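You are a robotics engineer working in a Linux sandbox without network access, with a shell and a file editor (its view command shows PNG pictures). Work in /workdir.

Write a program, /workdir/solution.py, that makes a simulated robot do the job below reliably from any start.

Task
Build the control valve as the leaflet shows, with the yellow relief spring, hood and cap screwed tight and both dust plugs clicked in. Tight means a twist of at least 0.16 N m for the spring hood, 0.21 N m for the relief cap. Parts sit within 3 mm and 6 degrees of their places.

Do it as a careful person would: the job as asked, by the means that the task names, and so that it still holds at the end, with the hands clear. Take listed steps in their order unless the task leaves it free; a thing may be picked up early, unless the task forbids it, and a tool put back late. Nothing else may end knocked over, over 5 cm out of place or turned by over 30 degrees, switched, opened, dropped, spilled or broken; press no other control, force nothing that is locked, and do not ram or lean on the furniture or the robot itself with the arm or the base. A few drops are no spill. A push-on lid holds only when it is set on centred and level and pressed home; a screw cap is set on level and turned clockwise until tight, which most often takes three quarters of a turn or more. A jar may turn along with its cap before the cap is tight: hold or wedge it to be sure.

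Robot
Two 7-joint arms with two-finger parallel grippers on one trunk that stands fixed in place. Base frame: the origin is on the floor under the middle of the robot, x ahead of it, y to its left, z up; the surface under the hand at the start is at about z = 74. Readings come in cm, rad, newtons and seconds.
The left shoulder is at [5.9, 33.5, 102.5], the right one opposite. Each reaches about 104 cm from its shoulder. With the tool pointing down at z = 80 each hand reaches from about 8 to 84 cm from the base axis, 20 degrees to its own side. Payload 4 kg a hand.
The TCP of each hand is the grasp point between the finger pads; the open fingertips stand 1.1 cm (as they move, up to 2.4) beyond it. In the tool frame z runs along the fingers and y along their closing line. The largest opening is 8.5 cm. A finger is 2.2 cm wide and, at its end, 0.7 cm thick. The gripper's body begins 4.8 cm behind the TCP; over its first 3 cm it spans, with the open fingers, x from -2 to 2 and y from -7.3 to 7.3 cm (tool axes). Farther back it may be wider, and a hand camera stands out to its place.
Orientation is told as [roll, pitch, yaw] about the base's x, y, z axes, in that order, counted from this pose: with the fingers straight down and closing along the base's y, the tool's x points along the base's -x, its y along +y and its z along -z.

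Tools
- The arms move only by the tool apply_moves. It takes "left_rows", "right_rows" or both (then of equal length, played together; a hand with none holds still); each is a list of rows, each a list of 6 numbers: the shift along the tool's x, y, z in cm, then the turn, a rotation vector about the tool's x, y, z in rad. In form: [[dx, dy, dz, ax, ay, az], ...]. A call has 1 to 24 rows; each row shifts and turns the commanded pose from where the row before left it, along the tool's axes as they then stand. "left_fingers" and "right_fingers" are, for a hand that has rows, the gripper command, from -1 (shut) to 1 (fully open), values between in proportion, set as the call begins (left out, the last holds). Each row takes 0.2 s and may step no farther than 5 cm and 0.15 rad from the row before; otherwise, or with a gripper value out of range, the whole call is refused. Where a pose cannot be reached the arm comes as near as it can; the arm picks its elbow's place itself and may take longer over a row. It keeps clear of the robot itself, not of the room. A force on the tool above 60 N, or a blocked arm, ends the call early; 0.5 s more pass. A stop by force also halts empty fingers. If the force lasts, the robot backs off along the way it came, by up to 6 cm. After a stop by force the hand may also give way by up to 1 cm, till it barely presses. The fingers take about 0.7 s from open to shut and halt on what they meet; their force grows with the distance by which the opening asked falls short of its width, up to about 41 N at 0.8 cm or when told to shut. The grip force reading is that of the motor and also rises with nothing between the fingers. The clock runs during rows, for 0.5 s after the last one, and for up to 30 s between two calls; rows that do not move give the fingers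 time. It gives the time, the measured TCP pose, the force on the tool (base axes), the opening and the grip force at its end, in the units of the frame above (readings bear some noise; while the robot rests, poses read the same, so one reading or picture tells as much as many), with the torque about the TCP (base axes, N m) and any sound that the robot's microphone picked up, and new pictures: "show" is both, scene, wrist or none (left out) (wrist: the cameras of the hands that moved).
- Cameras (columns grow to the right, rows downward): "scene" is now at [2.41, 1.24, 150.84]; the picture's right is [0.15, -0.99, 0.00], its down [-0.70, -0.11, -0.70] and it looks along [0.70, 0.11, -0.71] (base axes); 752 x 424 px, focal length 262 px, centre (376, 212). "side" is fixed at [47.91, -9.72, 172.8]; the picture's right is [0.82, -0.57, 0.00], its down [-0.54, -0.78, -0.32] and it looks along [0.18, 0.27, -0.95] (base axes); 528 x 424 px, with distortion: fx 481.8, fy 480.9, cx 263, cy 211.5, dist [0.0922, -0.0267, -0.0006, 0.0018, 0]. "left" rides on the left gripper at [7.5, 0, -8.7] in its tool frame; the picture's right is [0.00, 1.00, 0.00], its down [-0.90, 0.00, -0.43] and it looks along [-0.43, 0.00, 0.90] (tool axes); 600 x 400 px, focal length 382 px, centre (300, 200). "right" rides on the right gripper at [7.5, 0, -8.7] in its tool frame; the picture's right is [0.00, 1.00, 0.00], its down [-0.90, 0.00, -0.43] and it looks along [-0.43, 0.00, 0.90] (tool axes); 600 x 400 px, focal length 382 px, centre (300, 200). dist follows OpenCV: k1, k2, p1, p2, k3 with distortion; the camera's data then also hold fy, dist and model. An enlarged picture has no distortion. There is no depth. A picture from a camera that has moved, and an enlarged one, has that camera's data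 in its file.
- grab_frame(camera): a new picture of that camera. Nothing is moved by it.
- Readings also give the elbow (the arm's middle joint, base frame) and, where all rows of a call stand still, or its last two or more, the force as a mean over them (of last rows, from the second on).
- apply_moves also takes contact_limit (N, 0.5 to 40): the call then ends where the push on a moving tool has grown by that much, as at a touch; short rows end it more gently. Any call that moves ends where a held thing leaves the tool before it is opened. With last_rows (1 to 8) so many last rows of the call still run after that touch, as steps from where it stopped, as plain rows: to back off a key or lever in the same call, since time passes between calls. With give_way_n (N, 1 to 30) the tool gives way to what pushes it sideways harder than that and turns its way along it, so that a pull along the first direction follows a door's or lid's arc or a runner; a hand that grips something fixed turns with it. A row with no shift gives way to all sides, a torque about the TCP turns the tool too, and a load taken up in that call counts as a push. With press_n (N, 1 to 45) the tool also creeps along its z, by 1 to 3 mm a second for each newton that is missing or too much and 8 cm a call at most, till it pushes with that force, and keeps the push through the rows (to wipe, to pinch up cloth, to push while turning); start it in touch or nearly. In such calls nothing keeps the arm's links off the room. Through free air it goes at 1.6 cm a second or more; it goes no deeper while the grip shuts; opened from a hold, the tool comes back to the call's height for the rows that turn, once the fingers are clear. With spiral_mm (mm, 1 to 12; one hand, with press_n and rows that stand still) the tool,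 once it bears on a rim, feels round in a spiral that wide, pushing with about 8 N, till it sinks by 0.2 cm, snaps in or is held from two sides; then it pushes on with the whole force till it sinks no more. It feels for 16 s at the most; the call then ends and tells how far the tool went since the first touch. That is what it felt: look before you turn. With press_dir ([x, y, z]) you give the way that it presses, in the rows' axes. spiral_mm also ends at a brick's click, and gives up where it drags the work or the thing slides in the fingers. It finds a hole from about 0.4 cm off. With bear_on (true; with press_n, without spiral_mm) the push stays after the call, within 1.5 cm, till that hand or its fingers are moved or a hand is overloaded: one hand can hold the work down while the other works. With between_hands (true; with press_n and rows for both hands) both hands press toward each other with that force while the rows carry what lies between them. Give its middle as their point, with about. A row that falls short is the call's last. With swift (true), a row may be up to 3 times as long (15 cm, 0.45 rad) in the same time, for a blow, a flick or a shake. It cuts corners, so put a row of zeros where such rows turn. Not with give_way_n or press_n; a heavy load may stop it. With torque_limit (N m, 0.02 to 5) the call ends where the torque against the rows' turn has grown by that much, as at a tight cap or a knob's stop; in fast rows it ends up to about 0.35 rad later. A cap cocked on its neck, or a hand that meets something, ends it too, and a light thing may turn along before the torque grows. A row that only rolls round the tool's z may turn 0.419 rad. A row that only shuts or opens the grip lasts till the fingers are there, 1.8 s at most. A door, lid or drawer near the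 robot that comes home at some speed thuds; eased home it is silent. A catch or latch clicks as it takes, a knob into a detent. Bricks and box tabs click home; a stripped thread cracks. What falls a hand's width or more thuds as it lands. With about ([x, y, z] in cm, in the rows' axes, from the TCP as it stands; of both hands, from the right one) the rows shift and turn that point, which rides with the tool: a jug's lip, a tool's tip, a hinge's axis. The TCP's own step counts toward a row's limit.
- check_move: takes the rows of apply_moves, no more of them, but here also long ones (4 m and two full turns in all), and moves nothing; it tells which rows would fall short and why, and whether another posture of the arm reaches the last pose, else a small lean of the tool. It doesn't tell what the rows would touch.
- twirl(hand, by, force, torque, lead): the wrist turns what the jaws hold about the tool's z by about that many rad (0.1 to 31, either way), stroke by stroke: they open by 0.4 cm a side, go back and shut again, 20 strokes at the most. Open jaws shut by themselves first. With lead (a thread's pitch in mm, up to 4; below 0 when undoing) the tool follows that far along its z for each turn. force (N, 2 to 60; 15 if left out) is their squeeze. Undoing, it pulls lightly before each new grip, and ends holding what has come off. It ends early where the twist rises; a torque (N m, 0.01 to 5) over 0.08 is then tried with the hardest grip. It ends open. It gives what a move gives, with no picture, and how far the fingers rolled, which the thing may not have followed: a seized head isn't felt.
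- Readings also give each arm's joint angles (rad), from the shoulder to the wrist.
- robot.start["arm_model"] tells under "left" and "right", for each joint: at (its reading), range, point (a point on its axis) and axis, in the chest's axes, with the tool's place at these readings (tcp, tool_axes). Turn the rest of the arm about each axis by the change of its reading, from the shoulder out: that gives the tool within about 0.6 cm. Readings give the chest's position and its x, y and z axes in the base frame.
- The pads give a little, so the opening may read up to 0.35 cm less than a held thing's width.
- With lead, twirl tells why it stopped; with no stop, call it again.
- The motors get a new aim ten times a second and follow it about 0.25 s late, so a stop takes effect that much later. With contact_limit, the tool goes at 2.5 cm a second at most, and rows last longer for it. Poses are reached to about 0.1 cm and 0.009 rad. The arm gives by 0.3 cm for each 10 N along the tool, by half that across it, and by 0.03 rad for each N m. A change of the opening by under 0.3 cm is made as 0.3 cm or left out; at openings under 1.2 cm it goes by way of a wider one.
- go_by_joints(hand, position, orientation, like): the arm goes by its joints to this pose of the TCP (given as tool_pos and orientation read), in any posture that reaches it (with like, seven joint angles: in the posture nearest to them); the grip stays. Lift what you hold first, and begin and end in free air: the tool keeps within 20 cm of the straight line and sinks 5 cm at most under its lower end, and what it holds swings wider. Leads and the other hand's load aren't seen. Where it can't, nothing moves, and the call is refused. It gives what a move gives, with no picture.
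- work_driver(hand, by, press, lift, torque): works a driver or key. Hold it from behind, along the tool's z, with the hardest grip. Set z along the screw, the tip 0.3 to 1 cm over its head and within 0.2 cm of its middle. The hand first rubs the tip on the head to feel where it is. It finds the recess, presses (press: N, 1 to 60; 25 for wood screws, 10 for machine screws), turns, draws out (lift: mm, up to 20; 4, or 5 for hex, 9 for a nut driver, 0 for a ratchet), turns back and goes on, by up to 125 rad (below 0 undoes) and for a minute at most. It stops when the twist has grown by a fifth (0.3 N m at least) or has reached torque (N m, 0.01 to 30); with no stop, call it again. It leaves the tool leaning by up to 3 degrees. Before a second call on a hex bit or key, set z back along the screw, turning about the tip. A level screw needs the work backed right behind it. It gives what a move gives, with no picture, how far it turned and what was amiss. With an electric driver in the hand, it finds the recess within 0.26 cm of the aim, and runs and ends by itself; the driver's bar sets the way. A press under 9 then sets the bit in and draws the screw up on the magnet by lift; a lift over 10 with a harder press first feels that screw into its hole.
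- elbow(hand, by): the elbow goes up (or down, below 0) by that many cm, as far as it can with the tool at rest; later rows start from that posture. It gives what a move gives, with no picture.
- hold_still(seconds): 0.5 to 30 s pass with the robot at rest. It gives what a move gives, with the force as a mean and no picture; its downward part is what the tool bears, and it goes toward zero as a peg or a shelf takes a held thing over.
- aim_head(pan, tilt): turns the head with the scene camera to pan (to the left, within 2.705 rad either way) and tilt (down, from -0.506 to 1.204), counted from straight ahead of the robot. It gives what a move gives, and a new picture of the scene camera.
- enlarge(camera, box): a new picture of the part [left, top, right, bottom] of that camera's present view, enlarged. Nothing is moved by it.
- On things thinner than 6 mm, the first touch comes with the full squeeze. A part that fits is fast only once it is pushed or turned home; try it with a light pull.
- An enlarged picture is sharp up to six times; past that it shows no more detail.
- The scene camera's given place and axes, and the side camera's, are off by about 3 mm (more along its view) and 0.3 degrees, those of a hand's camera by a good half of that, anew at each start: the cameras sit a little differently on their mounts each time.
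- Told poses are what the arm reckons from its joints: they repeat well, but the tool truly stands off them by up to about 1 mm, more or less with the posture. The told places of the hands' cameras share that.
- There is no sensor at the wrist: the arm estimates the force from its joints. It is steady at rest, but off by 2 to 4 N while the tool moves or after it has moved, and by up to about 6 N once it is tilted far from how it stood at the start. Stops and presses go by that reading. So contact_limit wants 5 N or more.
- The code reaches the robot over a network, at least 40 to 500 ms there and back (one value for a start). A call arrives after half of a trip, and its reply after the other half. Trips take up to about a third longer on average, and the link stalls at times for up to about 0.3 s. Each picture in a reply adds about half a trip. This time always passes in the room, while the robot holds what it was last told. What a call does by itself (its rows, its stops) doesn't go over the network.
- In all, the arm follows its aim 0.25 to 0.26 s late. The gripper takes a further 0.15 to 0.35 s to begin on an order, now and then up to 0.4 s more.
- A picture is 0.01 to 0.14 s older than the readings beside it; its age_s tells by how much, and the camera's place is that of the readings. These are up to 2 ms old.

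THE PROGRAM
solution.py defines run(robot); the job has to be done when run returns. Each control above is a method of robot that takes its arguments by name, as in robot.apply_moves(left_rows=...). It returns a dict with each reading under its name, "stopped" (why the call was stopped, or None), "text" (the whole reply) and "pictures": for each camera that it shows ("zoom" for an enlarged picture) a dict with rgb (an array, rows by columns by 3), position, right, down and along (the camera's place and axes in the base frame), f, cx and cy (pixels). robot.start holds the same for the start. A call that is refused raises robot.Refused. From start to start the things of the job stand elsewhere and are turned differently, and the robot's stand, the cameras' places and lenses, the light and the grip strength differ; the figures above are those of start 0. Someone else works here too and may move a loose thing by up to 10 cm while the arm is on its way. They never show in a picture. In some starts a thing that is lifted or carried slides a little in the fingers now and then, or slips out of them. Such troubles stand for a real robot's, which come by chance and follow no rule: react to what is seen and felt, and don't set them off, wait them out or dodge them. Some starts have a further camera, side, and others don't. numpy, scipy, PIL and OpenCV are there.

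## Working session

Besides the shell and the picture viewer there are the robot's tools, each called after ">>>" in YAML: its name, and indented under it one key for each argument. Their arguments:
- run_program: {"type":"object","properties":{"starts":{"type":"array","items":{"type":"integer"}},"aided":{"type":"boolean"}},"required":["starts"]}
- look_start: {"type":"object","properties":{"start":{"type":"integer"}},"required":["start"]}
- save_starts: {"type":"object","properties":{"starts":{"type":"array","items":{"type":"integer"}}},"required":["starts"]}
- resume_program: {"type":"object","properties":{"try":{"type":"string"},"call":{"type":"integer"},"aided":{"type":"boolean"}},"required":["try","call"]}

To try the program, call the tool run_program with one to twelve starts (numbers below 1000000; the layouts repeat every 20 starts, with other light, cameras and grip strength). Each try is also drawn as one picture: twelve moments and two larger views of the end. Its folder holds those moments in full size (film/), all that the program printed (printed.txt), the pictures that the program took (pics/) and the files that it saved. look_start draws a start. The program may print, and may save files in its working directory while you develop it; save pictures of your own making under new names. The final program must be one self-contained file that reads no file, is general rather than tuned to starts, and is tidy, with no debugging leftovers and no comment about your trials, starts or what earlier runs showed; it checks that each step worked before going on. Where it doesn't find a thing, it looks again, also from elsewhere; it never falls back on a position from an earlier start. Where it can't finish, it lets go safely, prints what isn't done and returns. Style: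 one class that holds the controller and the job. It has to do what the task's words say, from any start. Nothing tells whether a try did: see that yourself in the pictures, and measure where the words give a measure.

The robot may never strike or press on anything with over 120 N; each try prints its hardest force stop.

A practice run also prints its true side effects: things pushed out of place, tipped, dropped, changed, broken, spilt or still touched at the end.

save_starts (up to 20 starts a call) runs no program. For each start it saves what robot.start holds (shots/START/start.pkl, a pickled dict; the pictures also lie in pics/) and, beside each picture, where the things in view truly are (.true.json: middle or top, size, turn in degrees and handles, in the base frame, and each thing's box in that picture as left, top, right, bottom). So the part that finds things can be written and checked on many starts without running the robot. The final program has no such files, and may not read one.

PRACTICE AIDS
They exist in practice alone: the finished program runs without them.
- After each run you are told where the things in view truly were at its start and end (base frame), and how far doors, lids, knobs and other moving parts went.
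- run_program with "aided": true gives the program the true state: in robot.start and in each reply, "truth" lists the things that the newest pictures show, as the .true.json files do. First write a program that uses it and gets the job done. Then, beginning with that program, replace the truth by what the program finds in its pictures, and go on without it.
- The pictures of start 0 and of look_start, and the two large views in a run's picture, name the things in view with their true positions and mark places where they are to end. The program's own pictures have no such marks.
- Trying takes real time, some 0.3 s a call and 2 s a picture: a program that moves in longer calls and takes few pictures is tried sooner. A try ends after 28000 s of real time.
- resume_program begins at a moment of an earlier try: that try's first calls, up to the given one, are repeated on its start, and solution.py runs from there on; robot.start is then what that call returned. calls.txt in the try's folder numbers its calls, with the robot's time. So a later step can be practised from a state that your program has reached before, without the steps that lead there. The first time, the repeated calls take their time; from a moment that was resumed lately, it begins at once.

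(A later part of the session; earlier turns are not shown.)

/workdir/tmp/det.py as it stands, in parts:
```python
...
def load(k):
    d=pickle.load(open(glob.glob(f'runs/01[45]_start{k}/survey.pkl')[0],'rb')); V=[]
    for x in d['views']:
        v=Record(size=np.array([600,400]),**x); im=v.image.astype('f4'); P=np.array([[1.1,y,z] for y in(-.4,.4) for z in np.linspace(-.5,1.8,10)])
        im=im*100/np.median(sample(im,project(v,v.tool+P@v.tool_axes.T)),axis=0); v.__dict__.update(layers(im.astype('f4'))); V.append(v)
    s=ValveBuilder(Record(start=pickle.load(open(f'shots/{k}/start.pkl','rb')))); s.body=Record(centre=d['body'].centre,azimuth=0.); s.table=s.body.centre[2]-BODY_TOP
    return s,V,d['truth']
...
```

```bash
cd /workdir && cat src/e_survey.py src/f_plan.py
```

```text
    # ------------------------------------------------------------------ finding the parts

    def bearers(self):
        """The blocks that a part can rest on."""
        if self.body is None:
            return []
        centre, azimuth = self.body.centre, self.body.azimuth
        return [block(centre, azimuth, BODY_HALF, centre[2]),
                block(centre, azimuth, PLATE_HALF, self.table + PLATE_TOP)] + self.boards

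    def on_ground(self, points):
        """Points brought to the height of what lies under them."""
        blocks = np.array(self.bearers())
        heights = np.where(beside(points, blocks) < 0, blocks[:, 6], self.table).max(axis=1)
        return np.column_stack([points[:, :2], heights])

    def grid(self, height):
        """Points all over the working area, at a height over the table."""
        x, y = np.meshgrid(np.arange(-30, 20, CELL), np.arange(-55, 55, CELL), indexing="ij")
        return np.dstack([x, y, np.full_like(x, height - BODY_TOP)]) + self.body.centre

    def areas(self, views, masks, height, share, least):
        """The areas at a height, of at least some cm2, that a share of the views' masks agree on."""
        grid = self.grid(height)
        points = grid.reshape(-1, 3)
        votes, voters = np.zeros((2, len(points)))
        for view, mask in zip(views, masks):
            clear = self.visible(view, points, 0.6)
            votes[clear] += sample(mask, project(view, points[clear]))
            voters += clear
        agreed = (votes > share * voters) & (beside(points, self.bearers()).min(axis=1) > 0.5)
        agreed = cv2.morphologyEx(agreed.reshape(grid.shape[:2]).astype(np.uint8), cv2.MORPH_OPEN, np.ones((2, 2)))
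        return [grid[patch[:, 1], patch[:, 0]] for patch in patches(agreed, least / CELL ** 2)]

    def find_boards(self, views):
        self.boards = []
        areas = self.areas(views, [coloured(view, "wood") for view in views], BOARD_TOP, 0.6, 100)
        self.boards = [block(*rectangle(area), BOARD_HALF, self.table + BOARD_TOP) for area in areas]

    def find_leaflet(self, views):
        """The leaflet leans back from its lower edge, and is kept clear of as a flight of steps."""
        masks = [cv2.morphologyEx(coloured(view, "grey"), cv2.MORPH_CLOSE, np.ones((9, 9))) for view in views]
        areas = [area for area in self.areas(views, masks, 0, 0.7, 6) if area[:, 0].max() > self.body.centre[0] + 17]
        self.leaflet = []
        if not areas:
            return
        corners = cv2.approxPolyDP(cv2.convexHull(np.vstack(areas)[:, :2].astype(np.float32)), 0.6, True)[:, 0]
        start, end = max(zip(corners, np.roll(corners, -1, axis=0)), key=lambda edge: edge[0][1] - edge[1][1])
        azimuth = np.arctan2(end[0] - start[0], start[1] - end[1])
        for height in np.arange(0, LEAFLET_TOP, 2.0):
            centre = (start + end) / 2 + (LEAFLET_LEAN * height + 10) * heading(azimuth)[:2]
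            self.leaflet.append(block(centre, azimuth, (10, np.linalg.norm(end - start) / 2), self.table + height + 2))

    def scan(self, views, name, tilt, rise):
        """Tries a part all over the working area.  Returns the likeliest places as (score, part)."""
        form = PARTS[name]
        spots = self.on_ground(self.grid(0).reshape(-1, 3))
        taken = self.leaflet[:1] + [bounds(item) for item in self.others()]
        spots = spots[beside(spots, taken).min(axis=1) > 0.3]
        model = resting(name, np.zeros(3), 0.0, tilt, rise)
        masks = [coloured(view, form.colour) for view in views]
        hints = [sample(cv2.dilate(mask, np.ones((1 + int(25 * form.radius),) * 2)),
                        project(view, spots + model.middle)) for view, mask in zip(views, masks)]
        hinted = np.any(hints, axis=0)
        spots, hints = spots[hinted], np.array(hints)[:, hinted]
        ends = model.middle[2] + np.array([-0.3, 0.5]) * form.height * abs(np.cos(tilt))
        weights = np.array([self.visible(view, spots + max(ends[0], 0) * UP, form.radius)
                            & self.visible(view, spots + ends[1] * UP, form.radius) for view in views])
        likely = (weights * hints).sum(axis=0) > 0.6 * weights.sum(axis=0)
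        spots, weights = spots[likely], weights[:, likely]
        fields = [cv2.GaussianBlur(view.sure, (0, 0), 1.2) for view in views]
        if lies(tilt):
            azimuths = np.linspace(0, 2 * np.pi, max(int(6 * form.height), 20), endpoint=False)
        else:
            azimuths = np.linspace(0, np.pi / 3, 5 if form.hexagon else 1, endpoint=False)
        tiles = np.unique(spots[:, :2] // 4, axis=0, return_inverse=True)[1].ravel()
        found = []
        for tile in np.unique(tiles):
            here, seen = spots[tiles == tile], weights[:, tiles == tile]
            scores = np.zeros((len(azimuths), len(here)))
            middle = here.mean(axis=0)
            for score, azimuth in zip(scores, azimuths):
                item = resting(name, middle, azimuth, tilt, rise)
                for view, field, mask, clear in zip(views, fields, masks, seen):
                    if clear.any():
                        points, tangents = outline(item, view.eye)
                        above = points[:, 2] > middle[2] - 0.01
                        doubled = crossings(view, points[above], tangents[above])[2]
                        offsets = here[clear, None] - middle
                        edged = (sample(field, project(view, points[above] + offsets)) * doubled).sum(axis=2)
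                        score[clear] += edged.mean(axis=1) * colour_fit(view, mask, item, offsets)
            scores /= seen.sum(axis=0) + 0.4
            turned, cell = np.unravel_index(scores.argmax(), scores.shape)
            found.append((scores.max(), resting(name, here[cell], azimuths[turned], tilt, rise)))
        return found

    def nearer_hand(self, item):
        return self.working if self.working and abs(item.middle[1]) < 12 else HANDS[int(item.middle[1] < 0)]

    def confirm(self, item):
        """Takes a close look at a part.  Whether it is there."""
        hand = self.nearer_hand(item)
        for choice in range(2):
            self.face(hand, item, choice)
            likeness = self.fit_resting(self.look(hand, item), item, 0.8)
            if not SEEN / 2 < likeness < SEEN + 0.15:
                break
        return likeness > SEEN

    def find(self, views, name, fallen):
        """Adds a part to the loose ones if the views show it; if it may have fallen, all its poses vie at once."""
        form = PARTS[name]
        upright, tilted = [(0.0, rise) for rise in form.rises], [(tilt, 0.0) for tilt in form.tilts]
        for poses in [upright + tilted] if fallen else [upright, tilted]:
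            found = [(score * (1.0 if (tilt, rise) == upright[0] else 0.8), item)
                     for tilt, rise in poses for score, item in self.scan(views, name, tilt, rise)]
            for score, item in sorted(found, key=lambda pair: -pair[0])[:4]:
                if score > 0.45 or score > 0.08 and self.confirm(item):
                    self.loose.append(item)
                    return True
        return False

    def survey(self, fallen=None):
        """Finds the boards, the leaflet and all loose parts, of which one may have fallen."""
        wanted = [step.name for step in STEPS[len(self.fitted):]] + [SPARE]
        x, y, _ = self.body.centre
        views = []
        for across, along, height in (((8, 24, 40), (-20, -8, 4), 32), ((0, 16, 32, 48), (-24, -13, -2), 36)):
            for hand in sorted(HANDS, key=lambda other: other != self.working):
                self.fingers(hand, 0)
                views += [self.look_down(hand, x + dx, y + SIDE[hand] * dy, height)
                          for row, dy in enumerate(across) for dx in along[::1 - row % 2 * 2]]
            self.loose = []
            self.find_boards(views)
            self.find_leaflet(views)
            if all([self.find(views, name, name == fallen) for name in sorted(wanted, key=list(PARTS).index)]):
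                break
        self.pegs = self.pegs or [post(item.foot, item.form.bore[-1][0], self.table + BOARD_TOP + PEG_HEIGHT)
                                  for item in self.loose if item.name.endswith(("spring", "washer"))]

    def neighbours_stand(self, view, item):
        """Whether the parts round one are still where they were, as far as a view shows them."""
        near = [other for other in self.loose if 0 < np.linalg.norm(other.middle - item.middle) < 14]
        return all(self.fit_resting(view, other, 0.3) > SEEN / 2 for other in near
                   if self.visible(view, marrow(other), 0.5, self.others(other)).mean() > 0.7)

    def locate(self, name):
        """A loose part of some name, made sure of by a fresh look; None if it can't be found."""
        for attempt in range(4):
            if attempt:
                self.survey(name)
            item = min((item for item in self.loose if item.name == name), key=lambda item: item.tilt, default=None)
            if item and self.confirm(item) and (attempt or self.neighbours_stand(self.look(self.working), item)):
                return item
        return None

    # ------------------------------------------------------------------ planning

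    def bearing(self, hand, point):
        return np.arctan2(*(point - self.shoulder[hand])[1::-1])

    def obstacles(self, hand, but=None):
        """All that a hand has to keep off but for one part: table, other hand, the body's unions and what stands."""
        centre, azimuth = self.body.centre, self.body.azimuth
        blocks = [post(centre, 200, self.table), post(self.home(HANDS[hand == "left"])[0], 12, 200),
                  block(centre, azimuth, (1.4, PLATE_HALF[1]), self.table + 3.2)]
        blocks += [post(self.seat(name) - 3.2 * heading(azimuth), 1.5, self.table + 5.5) for name in NECKS]
        blocks += [bounds(item) for item in self.others(but)]
        return np.array(blocks + self.bearers() + self.leaflet + self.pegs)

    def awkwardness(self, hand, hold, item, obstacles, level):
        """The cost of having the hand at a part, and of going straight up from there to a level."""
        place, axes = carrying(hold, item)
        twist = item.azimuth - self.bearing(hand, item.foot)
        least, stretch = sorted(self.stretch(hand, np.r_[place[:2], z], axes) for z in (place[2], level))
        if least < LEAST_REACH or stretch > FULL_REACH or abs(twist) > MOST_TWIST:
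            return np.inf
        rooms = clearances(place + hand_points(item.form.width + GAP) @ axes.T, obstacles)
        if rooms.min(initial=1) < 0.05:
            return np.inf
        return 3 * ((1.6 - rooms).clip(0) ** 2).sum() + 0.4 * max(stretch - EASY_REACH, 0) ** 2 + 0.5 * twist ** 2

    def deepest(self, hold, step):
        """How low a held part can be brought before the fingertips would meet the body or its neck."""
        form, neck = PARTS[step.name], NECKS.get(step.seat)
        floor = neck.height if neck and form.width < 2 * neck.radius else 0.0
        return max(step.rest, floor + 0.15 - lowest_corner(*carrying(hold, thing(step.name, 0 * UP)), form.width))

    def way_in(self, hand, hold, step, obstacles):
        """The best way to have a held part in its seat, as (cost, part); a screw is then half way through a stroke."""
        if not LEANS[0] - 0.15 < hold.pitch < LEANS[-1] + 0.15:
            return np.inf, None
        depth, level = self.deepest(hold, step), self.travel_height(hold)
        goals = [self.in_place(step, depth, azimuth) for azimuth in AZIMUTHS]
        costs = np.array([self.awkwardness(hand, hold, goal, obstacles, level) for goal in goals])
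        half = round(STROKE / 2 / (AZIMUTHS[1] - AZIMUTHS[0])) if step.kind == "screw" else 0
        costs = np.lib.stride_tricks.sliding_window_view(costs, 2 * half + 1).max(axis=1)
        return costs.min() + 6 * (hold.pitch - 0.3) ** 2, goals[costs.argmin() + half]

    def way_out(self, hand, hold, obstacles):
        """The best way to have a held part on free table, upright or else its top toward the robot: (cost, part)."""
        level = self.travel_height(hold)
        spots = self.body.centre + [[x, y, -BODY_TOP] for x in (-15, -21) for y in (0, -7, 7, -14, 14)]
        spot = spots[beside(spots, obstacles[1:]).min(axis=1).clip(max=10).argmax()]
        options = [(np.inf, None)]
        for tilt in (0.0,) + tuple(side * tilt for tilt in PARTS[hold.name].tilts[:1] for side in (1, -1)):
            lean = wrapped(hold.pitch - tilt)
            for azimuth in AZIMUTHS[::2] if ODD_LEANS[0] - 0.1 < lean < ODD_LEANS[-1] + 0.1 else ():
                goal = resting(hold.name, spot, azimuth, tilt)
                place, axes = carrying(hold, goal)
                short = max(self.table + 0.1 - (place + hand_points(goal.form.width) @ axes.T)[:, 2].min(), 0)
                cost = self.awkwardness(hand, hold, moved(goal, short * UP), obstacles, level)
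                options.append((cost + 20 * short + lies(tilt) * (60 + 10 * goal.axes[0, 2]), goal))
        return min(options, key=lambda option: option[0])

    def plan(self, item, step=None):
        """The best way to take a part and bring it to its step's seat, or without a step to free table."""
        ground = self.on_ground(item.middle[None])[0, 2]
        best = None
        for hand in HANDS:
            obstacles = self.obstacles(hand, item)
            for lean in LEANS if step else ODD_LEANS + LEANS[:3]:
                takes = {}
                for aspect in aspects(item):
                    hold = grasp(aspect, ground, lean)
                    cost = self.awkwardness(hand, hold, aspect, obstacles, self.travel_height(hold))
                    if cost < takes.get(aspect.tilt, (np.inf,))[0]:
                        takes[aspect.tilt] = cost, aspect, hold
                for cost, aspect, hold in takes.values():
                    more, goal = (self.way_in(hand, hold, step, obstacles) if step
                                  else self.way_out(hand, hold, obstacles))
                    cost += more + (0 if step else 3 * (lean - 0.3) ** 2)
                    if cost < (best.cost if best else np.inf):
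                        best = Record(cost=cost, hand=hand, hold=hold, aspect=aspect, goal=goal)
        return best
```

```bash
cd /workdir && cat src/g_work.py; cat dev.py; cat exp/drop.py; cat seg.sh; cat ed.py
```

```text
    # ------------------------------------------------------------------ taking and putting

    def holds(self, hand):
        """Whether the fingers still have their part."""
        if self.hold and not -0.3 < self.opening(hand) - PARTS[self.hold.name].width < 0.6:
            self.hold = None
        return self.hold is not None

    def let_go(self, hand, name):
        self.fingers(hand, PARTS[name].width + GAP)
        self.aim[hand], self.hold = self.pose(hand), None

    def pick(self, item, plan):
        """Takes a part as planned and lifts it off its place.  Whether that worked."""
        hand, hold, aspect, width = plan.hand, plan.hold, plan.aspect, item.form.width
        place, axes = carrying(hold, aspect)
        over = (top_of(item) + 1.5 - lowest_corner(place, axes, width)) * UP
        self.fingers(hand, width + GAP)
        if not self.travel(hand, place + over, axes):
            return False
        if attitude(axes)[1] > 0:
            if self.fit_resting(self.look(hand, item), item, 0.8) < SEEN and not item.doubted:
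                item.doubted = True
                return False
            aspect = min(aspects(item), key=lambda other: abs(wrapped(other.azimuth - aspect.azimuth))
                         + abs(other.tilt - aspect.tilt))
            place, axes = carrying(hold, aspect)
        self.follow(hand, [(place + over, axes)])
        if not any(self.follow(hand, [(place + 0.4 * UP, axes)], step=0.4, contact_limit=limit) for limit in (8, 8)):
            return False
        self.settle(hand, place + 0.2 * hold.grounded * UP, axes, 0.08)
        if hold.grounded:
            self.shift(hand, -0.7 * UP, step=0.08, contact_limit=5)
            self.shift(hand, 0.3 * UP, rest=2)
        place, axes = self.pose(hand)
        self.fingers(hand, 0)
        self.hold = Record(name=item.name, foot=axes.T @ (aspect.foot - place) * [1, 0, 1], pitch=hold.pitch)
        if self.holds(hand):
            lifted = self.shift(hand, 2.2 * UP, step=0.5, contact_limit=25)
            if lifted or not self.holds(hand):
                self.loose = [other for other in self.loose if other is not item]
            if lifted and self.holds(hand):
                return True
        self.let_go(hand, item.name)
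        return False

    def check_hold(self, hand):
        """Looks whether the held part has slid in the fingers.  Whether it is still there."""
        if self.holds(hand) and self.hold.name in SLIDE_SEEN_FROM:
            before = carried(self.hold, *self.pose(hand))
            hold, likeness = self.fit_held(self.look(hand, before), self.hold)
            slid = np.linalg.norm(carried(hold, *self.pose(hand)).foot - before.foot)
            if likeness > SEEN and slid > SLIDE_SEEN_FROM[hold.name]:
                self.hold = hold
        return self.holds(hand)

    def set_down(self, hand):
        """Puts the held part on free table."""
        name, goal = self.hold.name, self.way_out(hand, self.hold, self.obstacles(hand))[1]
        if goal:
            self.travel(hand, *carrying(self.hold, moved(goal, 2.5 * UP)))
            if self.check_hold(hand):
                place, axes = carrying(self.hold, goal)
                self.follow(hand, [(place + 1.2 * UP, axes)])
                self.follow(hand, [(place - 0.6 * UP, axes)], step=0.1, contact_limit=5)
                self.loose.append(goal)
        self.let_go(hand, name)

    def set_out(self, item):
        """Brings a part to free table, where it is easy to take; if it is hemmed in, a neighbour instead."""
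        for other in sorted(self.loose, key=lambda other: np.linalg.norm(other.middle - item.middle))[:3]:
            plan = other.name != SPARE and self.plan(other)
            if plan:
                if self.pick(other, plan):
                    self.set_down(plan.hand)
                return

    # ------------------------------------------------------------------ fitting

    def height_held(self, hand, step):
        return (carried(self.hold, *self.pose(hand)).foot - self.seat(step.seat))[2]

    def held_over(self, hand, step, height):
        """Whether the hand still has its part, with the foot higher than some height over the body."""
        return self.holds(hand) and self.height_held(hand, step) > height

    def lower(self, hand, step, goal):
        """Lowers the held part into its seat, feeling for the way in where needed.  Whether the seat guides it."""
        depth = self.deepest(self.hold, step)
        place, axes = carrying(self.hold, goal)
        self.settle(hand, place + (step.entry + 0.4) * UP, axes)
        for _ in range(2):
            if self.held_over(hand, step, depth + 0.5):
                self.follow(hand, [(place + (depth - 0.05) * UP, axes)], step=0.3, contact_limit=8, rest=1)
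        if step.kind == "click" and self.holds(hand):
            self.press(hand, 12, rows=10, give_way_n=2)
        if self.held_over(hand, step, step.home if step.kind == "screw" else step.guided):
            self.press(hand, 10, spiral_mm=4)
        return self.holds(hand) and self.height_held(hand, step) < step.guided

    def insert(self, hand, step, azimuth):
        """Brings the held part to its seat and puts it in, screwed tight if it has a thread.  Whether it stays."""
        place, axes = carrying(self.hold, moved(self.in_place(step, 0.0, azimuth), -3.5 * heading(azimuth)))
        self.travel(hand, np.r_[place[:2], self.travel_height(self.hold)], axes)
        if not self.holds(hand):
            return False
        view = self.look(hand)
        self.fit_body(view, 0.3, covers=[carried(self.hold, view.tool, view.tool_axes)])
        self.travel(hand, *carrying(self.hold, self.in_place(step, step.entry + 1.0, azimuth)))
        for offset in (0.0, 0.3, -0.3):
            if not self.check_hold(hand):
                return False
            goal = moved(self.in_place(step, 0.0, azimuth), offset * heading(azimuth))
            if self.lower(hand, step, goal) and (step.kind != "screw" or self.screw(hand, step)):
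                return True
            if self.holds(hand):
                self.shift(hand, (step.entry + 1.0 - self.height_held(hand, step)) * UP, step=0.5, rest=2)
            if self.holds(hand) and self.height_held(hand, step) < step.entry:
                return True
        return False

    def wind(self, hand, step, middle, by, pressing=False):
        """Turns what sits on a neck clockwise by about an angle, in strokes about an azimuth.

        Returns how far it went, and whether it stalled.
        """
        seat, sense, gone, stalls, free = self.seat(step.seat), np.sign(by), 0.0, 0, True
        while abs(gone) < abs(by) and stalls < 2:
            start, end = attitude(self.pose(hand)[1])[0], middle - sense * STROKE / 2
            again = start + sense * STROKE * (sense * (start - end) < 0.2)
            if again != start or not free:
                self.fingers(hand, PARTS[step.name].width + GAP)
                self.aim[hand] = self.pose(hand)
                self.follow(hand, [carrying(self.hold, self.in_place(step, step.rest - LEAD * gone, azimuth))
                                   for azimuth in np.linspace(start, again, 5)[1:]], swing=0.14, rest=1)
                self.fingers(hand, 0)
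            place, axes = self.aim[hand]
            poses = [(seat + turn(-angle * UP) @ (place - seat) - LEAD * angle * UP, turn(-angle * UP) @ axes)
                     for angle in np.linspace(0, again - end, 25)[1:]]
            push = dict(press_n=5, press_dir=(axes.T @ -UP).tolist()) if pressing else {}
            free = self.follow(hand, poses, torque_limit=TIGHT, **push)
            went = again - attitude(self.pose(hand)[1])[0]
            gone, stalls = gone + went, stalls + 1 if abs(went) < 0.08 else 0
            if not self.holds(hand):
                break
        return gone, stalls == 2

    def screw(self, hand, step):
        """Screws the held part tight.  False if it misses the thread, or jams and has been undone again."""
        middle = attitude(self.pose(hand)[1])[0]
        gone, stalled = self.wind(hand, step, middle, 2.5, pressing=True)
        if not stalled and self.holds(hand):
            self.shift(hand, 2.0 * UP, step=0.15, contact_limit=8)
            if not self.holds(hand) or self.held_over(hand, step, step.rest + 0.8):
                return False
            more, stalled = self.wind(hand, step, middle, 1.3 * (step.rest - step.home) / LEAD)
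            gone += more
        if stalled and gone > 0.6 * (step.rest - step.home) / LEAD:
            return True
        if self.holds(hand):
            self.wind(hand, step, middle, -gone - 1.0)
        return False

    def click(self, hand, step):
        """Presses the held plug in, and then home with the shut fingertips, as these bear more than the grip."""
        self.press(hand, 28, rows=14, give_way_n=2)
        self.let_go(hand, step.name)
        self.shift(hand, 3.0 * UP)
        self.fingers(hand, 0)
        axes = self.aim[hand][1]
        place = self.seat(step.seat) + (step.rest + PARTS[step.name].height) * UP - axes @ [-1.0, 0, fingertip(0)]
        self.follow(hand, [(place + 2.0 * UP, axes), (place + 0.4 * UP, axes)], rest=1)
        self.press(hand, 45, rows=16, give_way_n=2)

    def sighted(self, hand, step):
        """The part that was fitted last as it truly stands on its seat, or None if it isn't seen there."""
        body, last = self.body, self.fitted[-1]
        for choice in range(3):
            self.face(hand, last, choice)
            view = self.look(hand, last, self.in_place(step, step.entry), margin=1.5)
            self.fit_body(view, 0.3)
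            covers, across, found = self.others(last), view.axes[:, 0], []
            for height in np.arange(step.home, step.entry + 0.4, 0.4):
                item = self.in_place(step, height, last.azimuth)
                edges = self.shown(view, outline(item, view.eye), covers)
                rise, shift = match(view, edges, [UP, across], [0.3, 0.1])
                likeness = self.likeness(view, moved(item, rise * UP + shift * across), covers)
                found.append((likeness + 0.1 * (height + rise < step.home + TOO_HIGH), height + rise))
            self.body = body
            likeness, height = max(found)
            if likeness > SEEN:
                return self.in_place(step, height, last.azimuth)
        return None

    def fit(self, plan, step):
        """Puts the held part in its place and looks whether it sits there."""
        hand = plan.hand
        inserted = self.insert(hand, step, plan.goal.azimuth)
        if not inserted and self.holds(hand):
            self.set_down(hand)
            return False
        if inserted and step.kind == "click":
            self.click(hand, step)
        else:
            self.let_go(hand, step.name)
        self.fitted.append(self.in_place(step, step.home, attitude(self.aim[hand][1])[0]))
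        item = self.sighted(hand, step)
        if item and (item.foot - self.fitted[-1].foot)[2] < TOO_HIGH:
            return True
        self.fitted.pop()
        self.loose += [item] if item else []
        return False

    # ------------------------------------------------------------------ the job

    def prepare(self):
        """Sets up the arms and their cameras, and finds the work."""
        for hand in HANDS:
            self.take_posture(hand)
            if not self.calibrate(hand):
                self.shift(hand, -6.0 * UP, rest=2)
                self.calibrate(hand)
        if not self.find_body():
            return False
        self.survey()
        return True

    def make_way(self):
        """Sets out the parts beside the body that the growing valve would keep the hands from."""
        for index, step in enumerate(STEPS):
            self.fitted = [self.in_place(earlier, earlier.home) for earlier in STEPS[:index]]
            plans = [self.plan(item, step) for item in self.loose
                     if item.name == step.name and item.foot[2] < self.table + PLATE_TOP + 0.2 and step.name != "spool"]
            self.fitted = []
            if not all(plan and plan.cost < 12 for plan in plans):
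                item = self.locate(step.name)
                if item:
                    self.set_out(item)

    def build(self, step):
        """Does one of the leaflet's steps, trying anew after a mishap."""
        for _ in range(10):
            item = self.locate(step.name)
            if item is None:
                break
            plan, count = self.plan(item, step), len(self.loose)
            if plan is None:
                self.set_out(item)
            elif self.pick(item, plan) and self.fit(plan, step):
                return True
            if len(self.loose) < count:
                self.survey(step.name)
        return False

    def run(self):
        try:
            if self.prepare():
                self.make_way()
                for step in STEPS:
                    if not self.build(step):
                        break
        except self.robot.Refused as refusal:
            print("The robot refused a move:", refusal)
        if self.hold:
            self.set_down(self.working)
        self.park()
        left = [step.name for step in STEPS[len(self.fitted):]]
        print("Not fitted: " + ", ".join(left) if left else "The valve is built.")


def run(robot):
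    ValveBuilder(robot).run()


import pickle,time,traceback
TRUE={'spool':'valve spool','collar':'spring collar','centring spring':'centring spring','hood':'spring hood','poppet':'relief poppet','yellow spring':'yellow relief spring','green spring':'green relief spring','washer':'copper washer','cap':'relief cap','red plug':'red dust plug','blue plug':'blue dust plug'}
def fmt(x):
    if isinstance(x,np.ndarray): return str(np.round(x,2).tolist()).replace(' ','')
    if isinstance(x,(float,np.floating)): return f'{x:.2f}'
    if isinstance(x,Record) and hasattr(x,'middle'): return f'<{x.name} {fmt(x.foot)} a{np.degrees(x.azimuth):.0f} t{np.degrees(x.tilt):.0f}>'
    if isinstance(x,(tuple,list)): return '('+' '.join(map(fmt,x))+')'
    return str(x)
class Tap:
    def __init__(t,robot,dev): t.r=robot; t.d=dev; t.start=robot.start; t.Refused=robot.Refused; t.n=0
    def __getattr__(t,name):
        def f(**k):
            r=getattr(t.r,name)(**k); t.n+=1; t.d.take(r)
            extra=[l for l in r['text'].split('\n') if l.startswith(('heard','tool went')) or 'out of reach' in l]
            st=r.get('stopped') or ''
            if st or extra: t.d.say('    !',st.replace('; the commanded pose is now the measured one','')[:90],*extra,t=r.get('t'))
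            return r
        return f
class Dev(ValveBuilder):
    def __init__(s,robot,path=None):
        s.n=0; s.truth={}; s.logf=open('log.txt','w'); s.t0=time.process_time(); s.lastv=None; s.step=None
        if path: s.robot=Tap(robot,s); s.readings=pickle.load(open(path,'rb')).pop('rd',{}); s.readings.update(robot.start); s.__dict__.update(pickle.load(open(path,'rb')))
        else: super().__init__(Tap(robot,s)); s.take(robot.start)
    def checkpoint(s,tag):
        pickle.dump({'rd':{k:v for k,v in s.readings.items() if k not in('pictures','truth')}}|{k:v for k,v in s.__dict__.items() if k not in('robot','logf','readings','n','t0','lastv')},open(f'cp_{tag}.pkl','wb'))
    def say(s,*a,t=None):
        s.logf.write(f"[{t or s.readings['t']:.0f}] "+' '.join(map(fmt,a))+'\n'); s.logf.flush()
    def take(s,r):
        T=r.get('truth') or []
        if isinstance(T,dict): T=T.get('things',[])
        for t in T:
            old=s.truth.setdefault(t['name'],[]); c=np.array(t['centre'])
            if t['name']=='spring collar':
                near=sorted(old,key=lambda o:np.linalg.norm(o['centre']-c))
                if len(old)<2 and (not near or np.linalg.norm(near[0]['centre']-c)>1): old.append(t); continue
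                if np.linalg.norm(near[0]['centre']-c)>1: old.append(t); del old[:-6]
                else: near[0].update(t)
                continue
            if old and np.linalg.norm(old[0]['centre']-c)>.45 and not(s.step and TRUE[s.step.name]==t['name'] and (s.hold or s.fitted and s.fitted[-1].name==s.step.name)):
                s.say('  TRUTH MOVED',t['name'],np.array(old[0]['centre']),'->',c,'tilt',t['tilt'])
            old[:]=[t]
    def err(s,item):
        ts=s.truth.get(TRUE[item.name])
        if not ts: return ''
        t=min(ts,key=lambda t:np.linalg.norm(t['centre']-item.middle))
        return f"E{fmt(turn(-attitude(s.aim[s.working or 'left'][1])[0]*UP)@(t['centre']-item.middle))} t{t['tilt']:.0f}"
    def look(s,*a,**k):
        v=super().look(*a,**k); s.n+=1; v.n=s.n; s.lastv=v; return v
    def draw(s,v,item=None,edges=None):
        if not hasattr(v,'im'): v.im=np.ascontiguousarray(v.image.clip(0,255).astype('u1')[...,::-1])
        if item is not None: edges=s.shown(v,outline(item,v.eye),s.others(item) if item.name!=getattr(s.hold,'name','') and any(i is item for i in s.loose) else s.necks())
        if len(edges[0]):
            for u,w in project(v,edges[0]): cv2.circle(v.im,(int(round(u)),int(round(w))),0,(0,255,0) if item else (255,0,255),-1)
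        cv2.imwrite(f'v{v.n:03d}.jpg',v.im,[cv2.IMWRITE_JPEG_QUALITY,93])
    def take_posture(s,h):
        s.say('POSTURE',h,np.array(s.readings[h+'_joint angles'])); super().take_posture(h)
    def calibrate(s,h):
        r=super().calibrate(h); s.say('calib',h,r,s.lens[h].shift,s.lens[h].gain); return r
    def fit_body(s,v,*a,**k):
        b=s.body.centre; r=super().fit_body(v,*a,**k); s.say('   body',f'v{v.n}',r,s.body.centre-b,s.body.centre); s.draw(v,edges=s.body_edges(v,[])); return r
    def fit_resting(s,v,item,reach):
        f=item.foot; r=super().fit_resting(v,item,reach); s.draw(v,item)
        if reach>.3 or r<.45: s.say('   rest' if reach>.3 else '   neigh',f'v{v.n}',item,r,item.foot-f,s.err(item))
        return r
    def fit_held(s,v,hold):
        h,q=super().fit_held(v,hold); a,b=carried(hold,v.tool,v.tool_axes),carried(h,v.tool,v.tool_axes); s.draw(v,b)
        s.say('   held',f'v{v.n}',hold.name,q,turn(-a.azimuth*UP)@(b.foot-a.foot),np.degrees(b.tilt-a.tilt),'model',s.err(a),'fit',s.err(b)); return h,q
    def find(s,views,name,fallen):
        t=time.process_time(); s.best=[]; r=super().find(views,name,fallen)
        s.say('  find',name,r and s.loose[-1],r and s.err(s.loose[-1]),s.best,f'{time.process_time()-t:.0f}s'); return r
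    def scan(s,views,name,tilt,rise):
        r=super().scan(views,name,tilt,rise); s.best.append(sorted([x[0] for x in r])[::-1][:2]); return r
    def survey(s,fallen=None):
        s.say('SURVEY',fallen); super().survey(fallen); s.say('  boards',[np.array(b[:3]) for b in s.boards],'leaflet',s.leaflet and np.array(s.leaflet[0][:5]))
    def pick(s,item,p):
        s.say(' pick',item,p.hand,'cost',p.cost,'pitch',p.hold.pitch,'from',p.aspect,'to',p.goal); r=super().pick(item,p); s.say(' picked',r,s.opening(p.hand),np.array(s.readings[p.hand+'_joint angles'])); return r
    def lower(s,h,step,goal):
        r=super().lower(h,step,goal); s.say(' lowered',step.name,r,s.hold and carried(s.hold,*s.pose(h)).foot-s.seat(step.seat),s.force(h)); return r
    def press(s,h,force,**k):
        a=s.pose(h)[0]; super().press(h,force,**k); s.say('   press',force,s.pose(h)[0]-a,'tip',lowest_corner(*s.pose(h),s.opening(h))-s.body.centre[2])
    def wind(s,h,step,middle,by,**k):
        r=super().wind(h,step,middle,by,**k); s.say(' wind',step.name,by,np.degrees(r[0]),r[1],s.force(h)); return r
    def set_down(s,h):
        s.say(' SET DOWN',s.hold.name); super().set_down(h)
    def sighted(s,h,step):
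        s.q=[]; r=super().sighted(h,step); s.draw(s.lastv,r or s.fitted[-1])
        s.say(' sighted',f'v{s.n}',step.name,r and (r.foot-s.fitted[-1].foot)[2],'q',max(s.q),s.err(s.fitted[-1])); return r
    def likeness(s,*a):
        q=super().likeness(*a); s.q=getattr(s,'q',[])[-60:]+[q]; return q
    def build(s,step):
        s.step=step; s.checkpoint(len(s.fitted)); s.say('== STEP',len(s.fitted),step.name,'call',s.robot.n,f'cpu {time.process_time()-s.t0:.0f}'); r=super().build(step)
        if not r: s.say('FAILED',step.name)
        return r
    def run(s):
        try: super().run()
        except Exception: s.say('CRASH',traceback.format_exc()); raise
        s.say('END',len(s.fitted))
def run(robot): Dev(robot).run()
class X(Dev):
    """Each part is let fall once on its way; threads are skipped."""
    def insert(s,h,step,az):
        if step in s.todo:
            s.todo=[x for x in s.todo if x is not step]
            here,now=s.aim[h]; level=s.travel_height(s.hold)
            place,axes=carrying(s.hold,s.in_place(step,0.,az)); u=s.rng.uniform(-.5,.85)
            if u<0: a=(here+(level-here[2])*(1+2*u)*UP,now); way=3*UP
            else:
                a=(np.r_[(here+u*(place-here))[:2],level],leaning(*(np.array(attitude(now))*(1-u)+u*np.array(attitude(axes))))); way=unit((place-here)*[1,1,0])*5
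                s.follow(h,[(np.r_[here[:2],level],now)])
            s.follow(h,[a]); name=s.hold.name
            s.shift(h,way,step=np.linalg.norm(way)/s.rng.integers(2,6),**{h+'_fingers':float(2*(PARTS[name].width+1.2)/8.5-1)}); s.hold=None
            s.call('hold_still',seconds=3); s.robot.grab_frame(camera='scene')
            s.say('DROP',name,u,[(t['centre'],t['tilt']) for t in s.truth[TRUE[name]][-1:]]); s.dropped=True
            return False
        return super().insert(h,step,az)
    def screw(s,h,step): return True
    def sighted(s,h,step):
        if step.kind=='screw' and s.lastlow: return s.fitted[-1]
        return super().sighted(h,step)
    def lower(s,*a): s.lastlow=super().lower(*a); return s.lastlow
    def pick(s,*a): s.lastlow=False; return super().pick(*a)
    def survey(s,fallen=None):
        s.surveys+=1
        if s.surveys>5: raise TimeoutError
        super().survey(fallen)
    def run(s):
        s.rng=np.random.default_rng(int(1e3*abs(s.readings['left_tool_pos'][0]))+SEED); s.todo=[x for x in STEPS if x.name in WHICH]; s.surveys=0
        s.prepare(); s.make_way(); skip=None
        for k,step in enumerate(STEPS):
            ok=False; s.surveys=0; t=s.readings['t']
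            if step.seat!=skip:
                try: ok=s.build(step)
                except TimeoutError: pass
                except Exception: s.say('CRASH',traceback.format_exc()); s.hold and s.let_go(s.working,s.hold.name)
                s.say('RESULT',step.name,ok,s.readings['t']-t)
            if not ok: skip=step.seat; s.fitted[k:]=[s.in_place(step,step.home)]
SEED=1; WHICH=list(PARTS)
def run(robot): X(robot).run()
#!/bin/bash
# seg.sh run k [n] : log of step k without routine finds
f=runs/$1/log.txt; name=$(grep -m1 "== STEP $2 " $f | sed 's/.*STEP [0-9]* \(.*\) call.*/\1/')
sed -n "/== STEP $2 /,/RESULT\|== STEP $(($2+1)) /p" $f | awk -v n="$name" '!/  find /||index($0,"find " n)||/False False/' | grep -v "   body\|boards\|POSTURE" | awk -v n="$name" '!/   rest/||index($0,"<" n)' | sed 's/stopped in row/row/; s/the force on the tool changed.*/CONTACT/; s/ hand)/)/' | tr -s ' ' | cut -c1-${W:-175} | head -${3:-40}
def sub(f,a,b):
    t=open(f).read(); assert t.count(a)==1,(f,a[:60],t.count(a)); open(f,'w').write(t.replace(a,b))
```

View /workdir/start0/pics/000_scene.png

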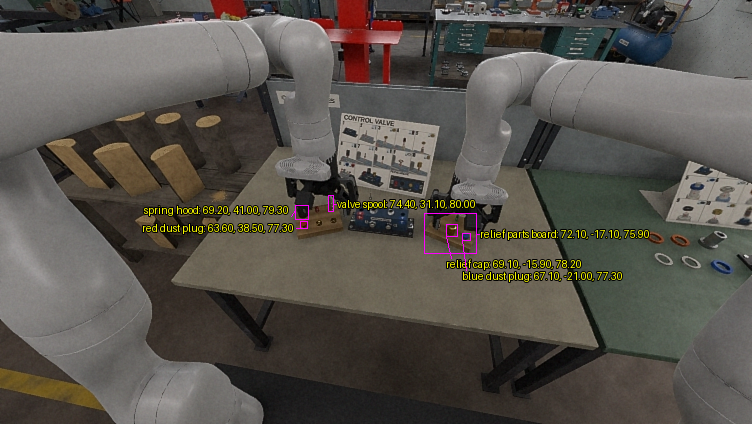

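```bash
cd /workdir; ls runs | tail -40 | tr '\n' ' '; cat tmp/det.py; ls tmp; ls runs/025_start12 | head -20; du -sh runs; df -h . | tail -1; free -m
```

```text
015_start15 015_start16 015_start17 015_start18 015_start19 016_start0 016_start2 017_start2 018_start2 019_start2 020_start0 021_start0 021_start1 021_start10 021_start11 021_start2 021_start3 021_start4 021_start5 021_start6 021_start7 021_start8 021_start9 022_start3 023_start3 023_start4 023_start5 023_start7 023_start9 024_start3 024_start5 024_start7 025_start12 025_start13 025_start14 025_start15 025_start16 025_start17 025_start18 025_start19 import sys,glob,pickle,time; sys.path.insert(0,'.')
exec(''.join(open(f).read() for f in sorted(glob.glob('src/[a-e]_*.py'))))
TRUE={'spool':'valve spool','collar':'spring collar','centring spring':'centring spring','hood':'spring hood','poppet':'relief poppet','yellow spring':'yellow relief spring','green spring':'green relief spring','washer':'copper washer','cap':'relief cap','red plug':'red dust plug','blue plug':'blue dust plug'}
def load(k):
    d=pickle.load(open(glob.glob(f'runs/01[45]_start{k}/survey.pkl')[0],'rb')); V=[]
    for x in d['views']:
        v=Record(size=np.array([600,400]),**x); im=v.image.astype('f4'); P=np.array([[1.1,y,z] for y in(-.4,.4) for z in np.linspace(-.5,1.8,10)])
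        im=im*100/np.median(sample(im,project(v,v.tool+P@v.tool_axes.T)),axis=0); v.__dict__.update(layers(im.astype('f4'))); V.append(v)
    s=ValveBuilder(Record(start=pickle.load(open(f'shots/{k}/start.pkl','rb')))); s.body=Record(centre=d['body'].centre,azimuth=0.); s.table=s.body.centre[2]-BODY_TOP
    return s,V,d['truth']
if __name__=='__main__':
  for k in map(int,sys.argv[1:]):
    s,V,T=load(k); V=V[2:]; t0=time.time()
    s.find_boards(V); s.find_leaflet(V)
    out=[]
    for b in s.boards:
        t=min(T['spool parts board']+T['relief parts board'],key=lambda t:np.hypot(t['centre'][0]-b[0],t['centre'][1]-b[1]))
        out.append(f"B{b[0]-t['centre'][0]:.1f},{b[1]-t['centre'][1]:.1f},{np.degrees(b[2])-t['yaw']-90:.0f}")
    if s.leaflet: l=s.leaflet[0]; out.append(f'L{l[0]-10*np.cos(l[2]):.0f},{l[1]-10*np.sin(l[2]):.0f},{np.degrees(l[2]):.0f},w{2*l[4]:.0f}')
    for name,p in PARTS.items():
        F=sorted([f for r in p.rises for f in s.scan(V,name,0.,r)],key=lambda f:-f[0])
        tr=[np.r_[t['centre'][:2],t['foot_top_z'][0]] for t in T[TRUE[name]]]
        good=[max([f for f in F if np.linalg.norm(f[1].foot-t)<.6],key=lambda f:f[0],default=(0,None)) for t in tr]
        bad=max([f[0] for f in F if min(np.linalg.norm((f[1].foot-t)[:2]) for t in tr)>1.2],default=0)
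        near=max([f[0] for f in F if any(np.linalg.norm((f[1].foot-t)[:2])<1.2 and abs(f[1].foot[2]-t[2])>.6 for t in tr)],default=0)
        out.append(f"{name[:3]} {min(g[0] for g in good)*100:.0f}/{bad*100:.0f}"+(f'/{near*100:.0f}' if near else ''))
        s.loose+=[g[1] for g in good if g[1]]
    print(k,*out,f'{time.time()-t0:.0f}s',flush=True)
ba.py
ba2.py
body_rough.py
col.py
col2.py
det.py
det2.py
det3.py
det5.py
fing.py
grip.py
heldtest.py
l.txt
m.png
m1.png
mount.py
o1
o1.txt
o2
o2.txt
ortho.png
p1.py
p2.py
p3.py
p4.py
p5.py
p6.py
p7.py
plan2.py
plantest.py
prof.py
s11.png
s12.png
s5.png
s6.png
scenes0.png
scenes1.png
show.py
src_021
stats.py
tri.py
calls.txt
cp_0.pkl
cp_1.pkl
cp_10.pkl
cp_2.pkl
cp_3.pkl
cp_4.pkl
cp_5.pkl
cp_6.pkl
cp_7.pkl
cp_8.pkl
cp_9.pkl
film
film.png
log.txt
pics
printed.txt
solution.py
v004.jpg
v023.jpg
3.0G	runs
/dev/vda        252G  4.5G   77G   6% /
               total        used        free      shared  buff/cache   available
Mem:            3984         338        3676          13         187        3646
Swap:              0           0           0
```

```bash
cd /workdir && grep -h "RESULT" runs/025_*/log.txt | awk '{print $3,$4,$5}' | sed 's/ [0-9.]*$//' | sort | uniq -c | tr '\n' ';'; echo; grep -n "held.*spool" runs/025_*/log.txt | awk '$6<0.75' | cut -c1-200 | head; echo; grep -h "  find" runs/021_start[0-3]/log.txt | awk '{$1="";print}' | cut -c1-150 | head -14; python3 -c "
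import json;d=json.load(open('shots/0/pics/000_scene.true.json'));print(d if isinstance(d,list) and d[:1] else str(d)[:900])" | cut -c1-900
```

```text
      3 blue plug False;      1 blue plug True;      1 cap True;      4 centring spring True;      1 collar False;      8 collar True;      1 hood False;      1 hood True;      1 poppet False;      3 poppet True;      1 red plug False;      3 red plug True;      1 spool False;      5 spool True;      2 washer False;      1 washer True;      3 yellow spring True;

 find hood <hood [69.19,40.97,76.45] a0 t0> E[0.01,0.03,-0.05] t0 ((0.59 0.12)) 2s
 find red plug <red plug [63.44,38.47,76.45] a0 t0> E[0.16,0.03,-0.1] t0 ((0.78 0.39)) 0s
 find blue plug <blue plug [67.19,-21.28,76.45] a0 t0> E[-0.09,0.28,-0.1] t0 ((0.71 0.11)) 0s
 find collar <collar [67.94,28.22,76.45] a0 t0> E[0.06,0.08,-0.05] t0 ((0.50 0.50)) 0s
 find collar <collar [65.69,33.22,76.45] a0 t0> E[0.11,0.18,-0.05] t0 ((0.50 0.28)) 0s
 find washer <washer [71.19,-11.03,77.25] a0 t0> E[-0.09,0.23,-0.1] t0 ((0.69 0.10) (0.44 0.08)) 1s
 find centring spring <centring spring [72.19,36.22,76.45] a0 t0> E[0.01,-0.02,-0.0] t0 ((0.62 0.56)) 0s
 find yellow spring <yellow spring [73.69,-23.78,76.45] a0 t0> E[-0.09,0.18,-0.01] t0 ((0.59 0.27)) 0s
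 find green spring <green spring [75.69,-18.53,76.45] a0 t0> E[-0.09,0.03,-0.01] t0 ((0.64 0.01)) 0s
 find cap <cap [69.16,-16.01,76.45] a39 t0> E[-0.03,0.12,-0.1] t0 ((0.42 0.29)) 2s
 find spool <spool [74.34,31.12,74.55] a0 t0> E[0.06,-0.02,-0.05] t0 ((0.41 0.24) (0.32 0.21)) 1s
 find poppet <poppet [84.81,16.78,74.05] a0 t0> E[0.08,0.04,-0.05] t0 ((0.21 0.10)) 1s
 find hood <hood [71.78,37.89,76.51] a0 t0> E[-0.08,0.21,-0.11] t0 ((0.66 0.46)) 1s
 find red plug <red plug [65.78,36.89,76.51] a0 t0> E[-0.18,0.01,-0.16] t0 ((0.69 0.40)) 0s
{'time_s': 0.0, 'things': [{'name': 'valve spool', 'centre': [74.4, 31.1, 80.0], 'size': [1.6, 1.6, 11.0], 'yaw': -66.0, 'tilt': 0, 'foot_top_z': [74.5, 85.5], 'box': [328, 195, 333, 211]}, {'name': 'spring collar', 'centre': [68.0, 28.3, 76.8], 'size': [2.3, 2.3, 0.8], 'yaw': -66.0, 'tilt': 0, 'foot_top_z': [76.4, 77.2]}, {'name': 'centring spring', 'centre': [72.2, 36.2, 77.6], 'size': [1.7, 1.6, 2.4], 'yaw': -66.0, 'tilt': 0, 'foot_top_z': [76.4, 78.8]}, {'name': 'spring collar', 'centre': [65.8, 33.4, 76.8], 'size': [2.3, 2.3, 0.8], 'yaw': -66.0, 'tilt': 0, 'foot_top_z': [76.4, 77.2]}, {'name': 'relief poppet', 'centre': [84.9, 16.8, 76.1], 'size': [1.2, 1.2, 4.2], 'yaw': -176.0, 'tilt': 0, 'foot_top_z': [74.0, 78.2]}, {'name': 'yellow relief spring', 'centre': [73.6, -23.6, 77.9], 'size': [1.1, 1.1, 3.0], 'yaw': -112.0, 'tilt': 0, 'foot_top_z': [76.4, 79.4]}, {'name': 'copper washer
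```

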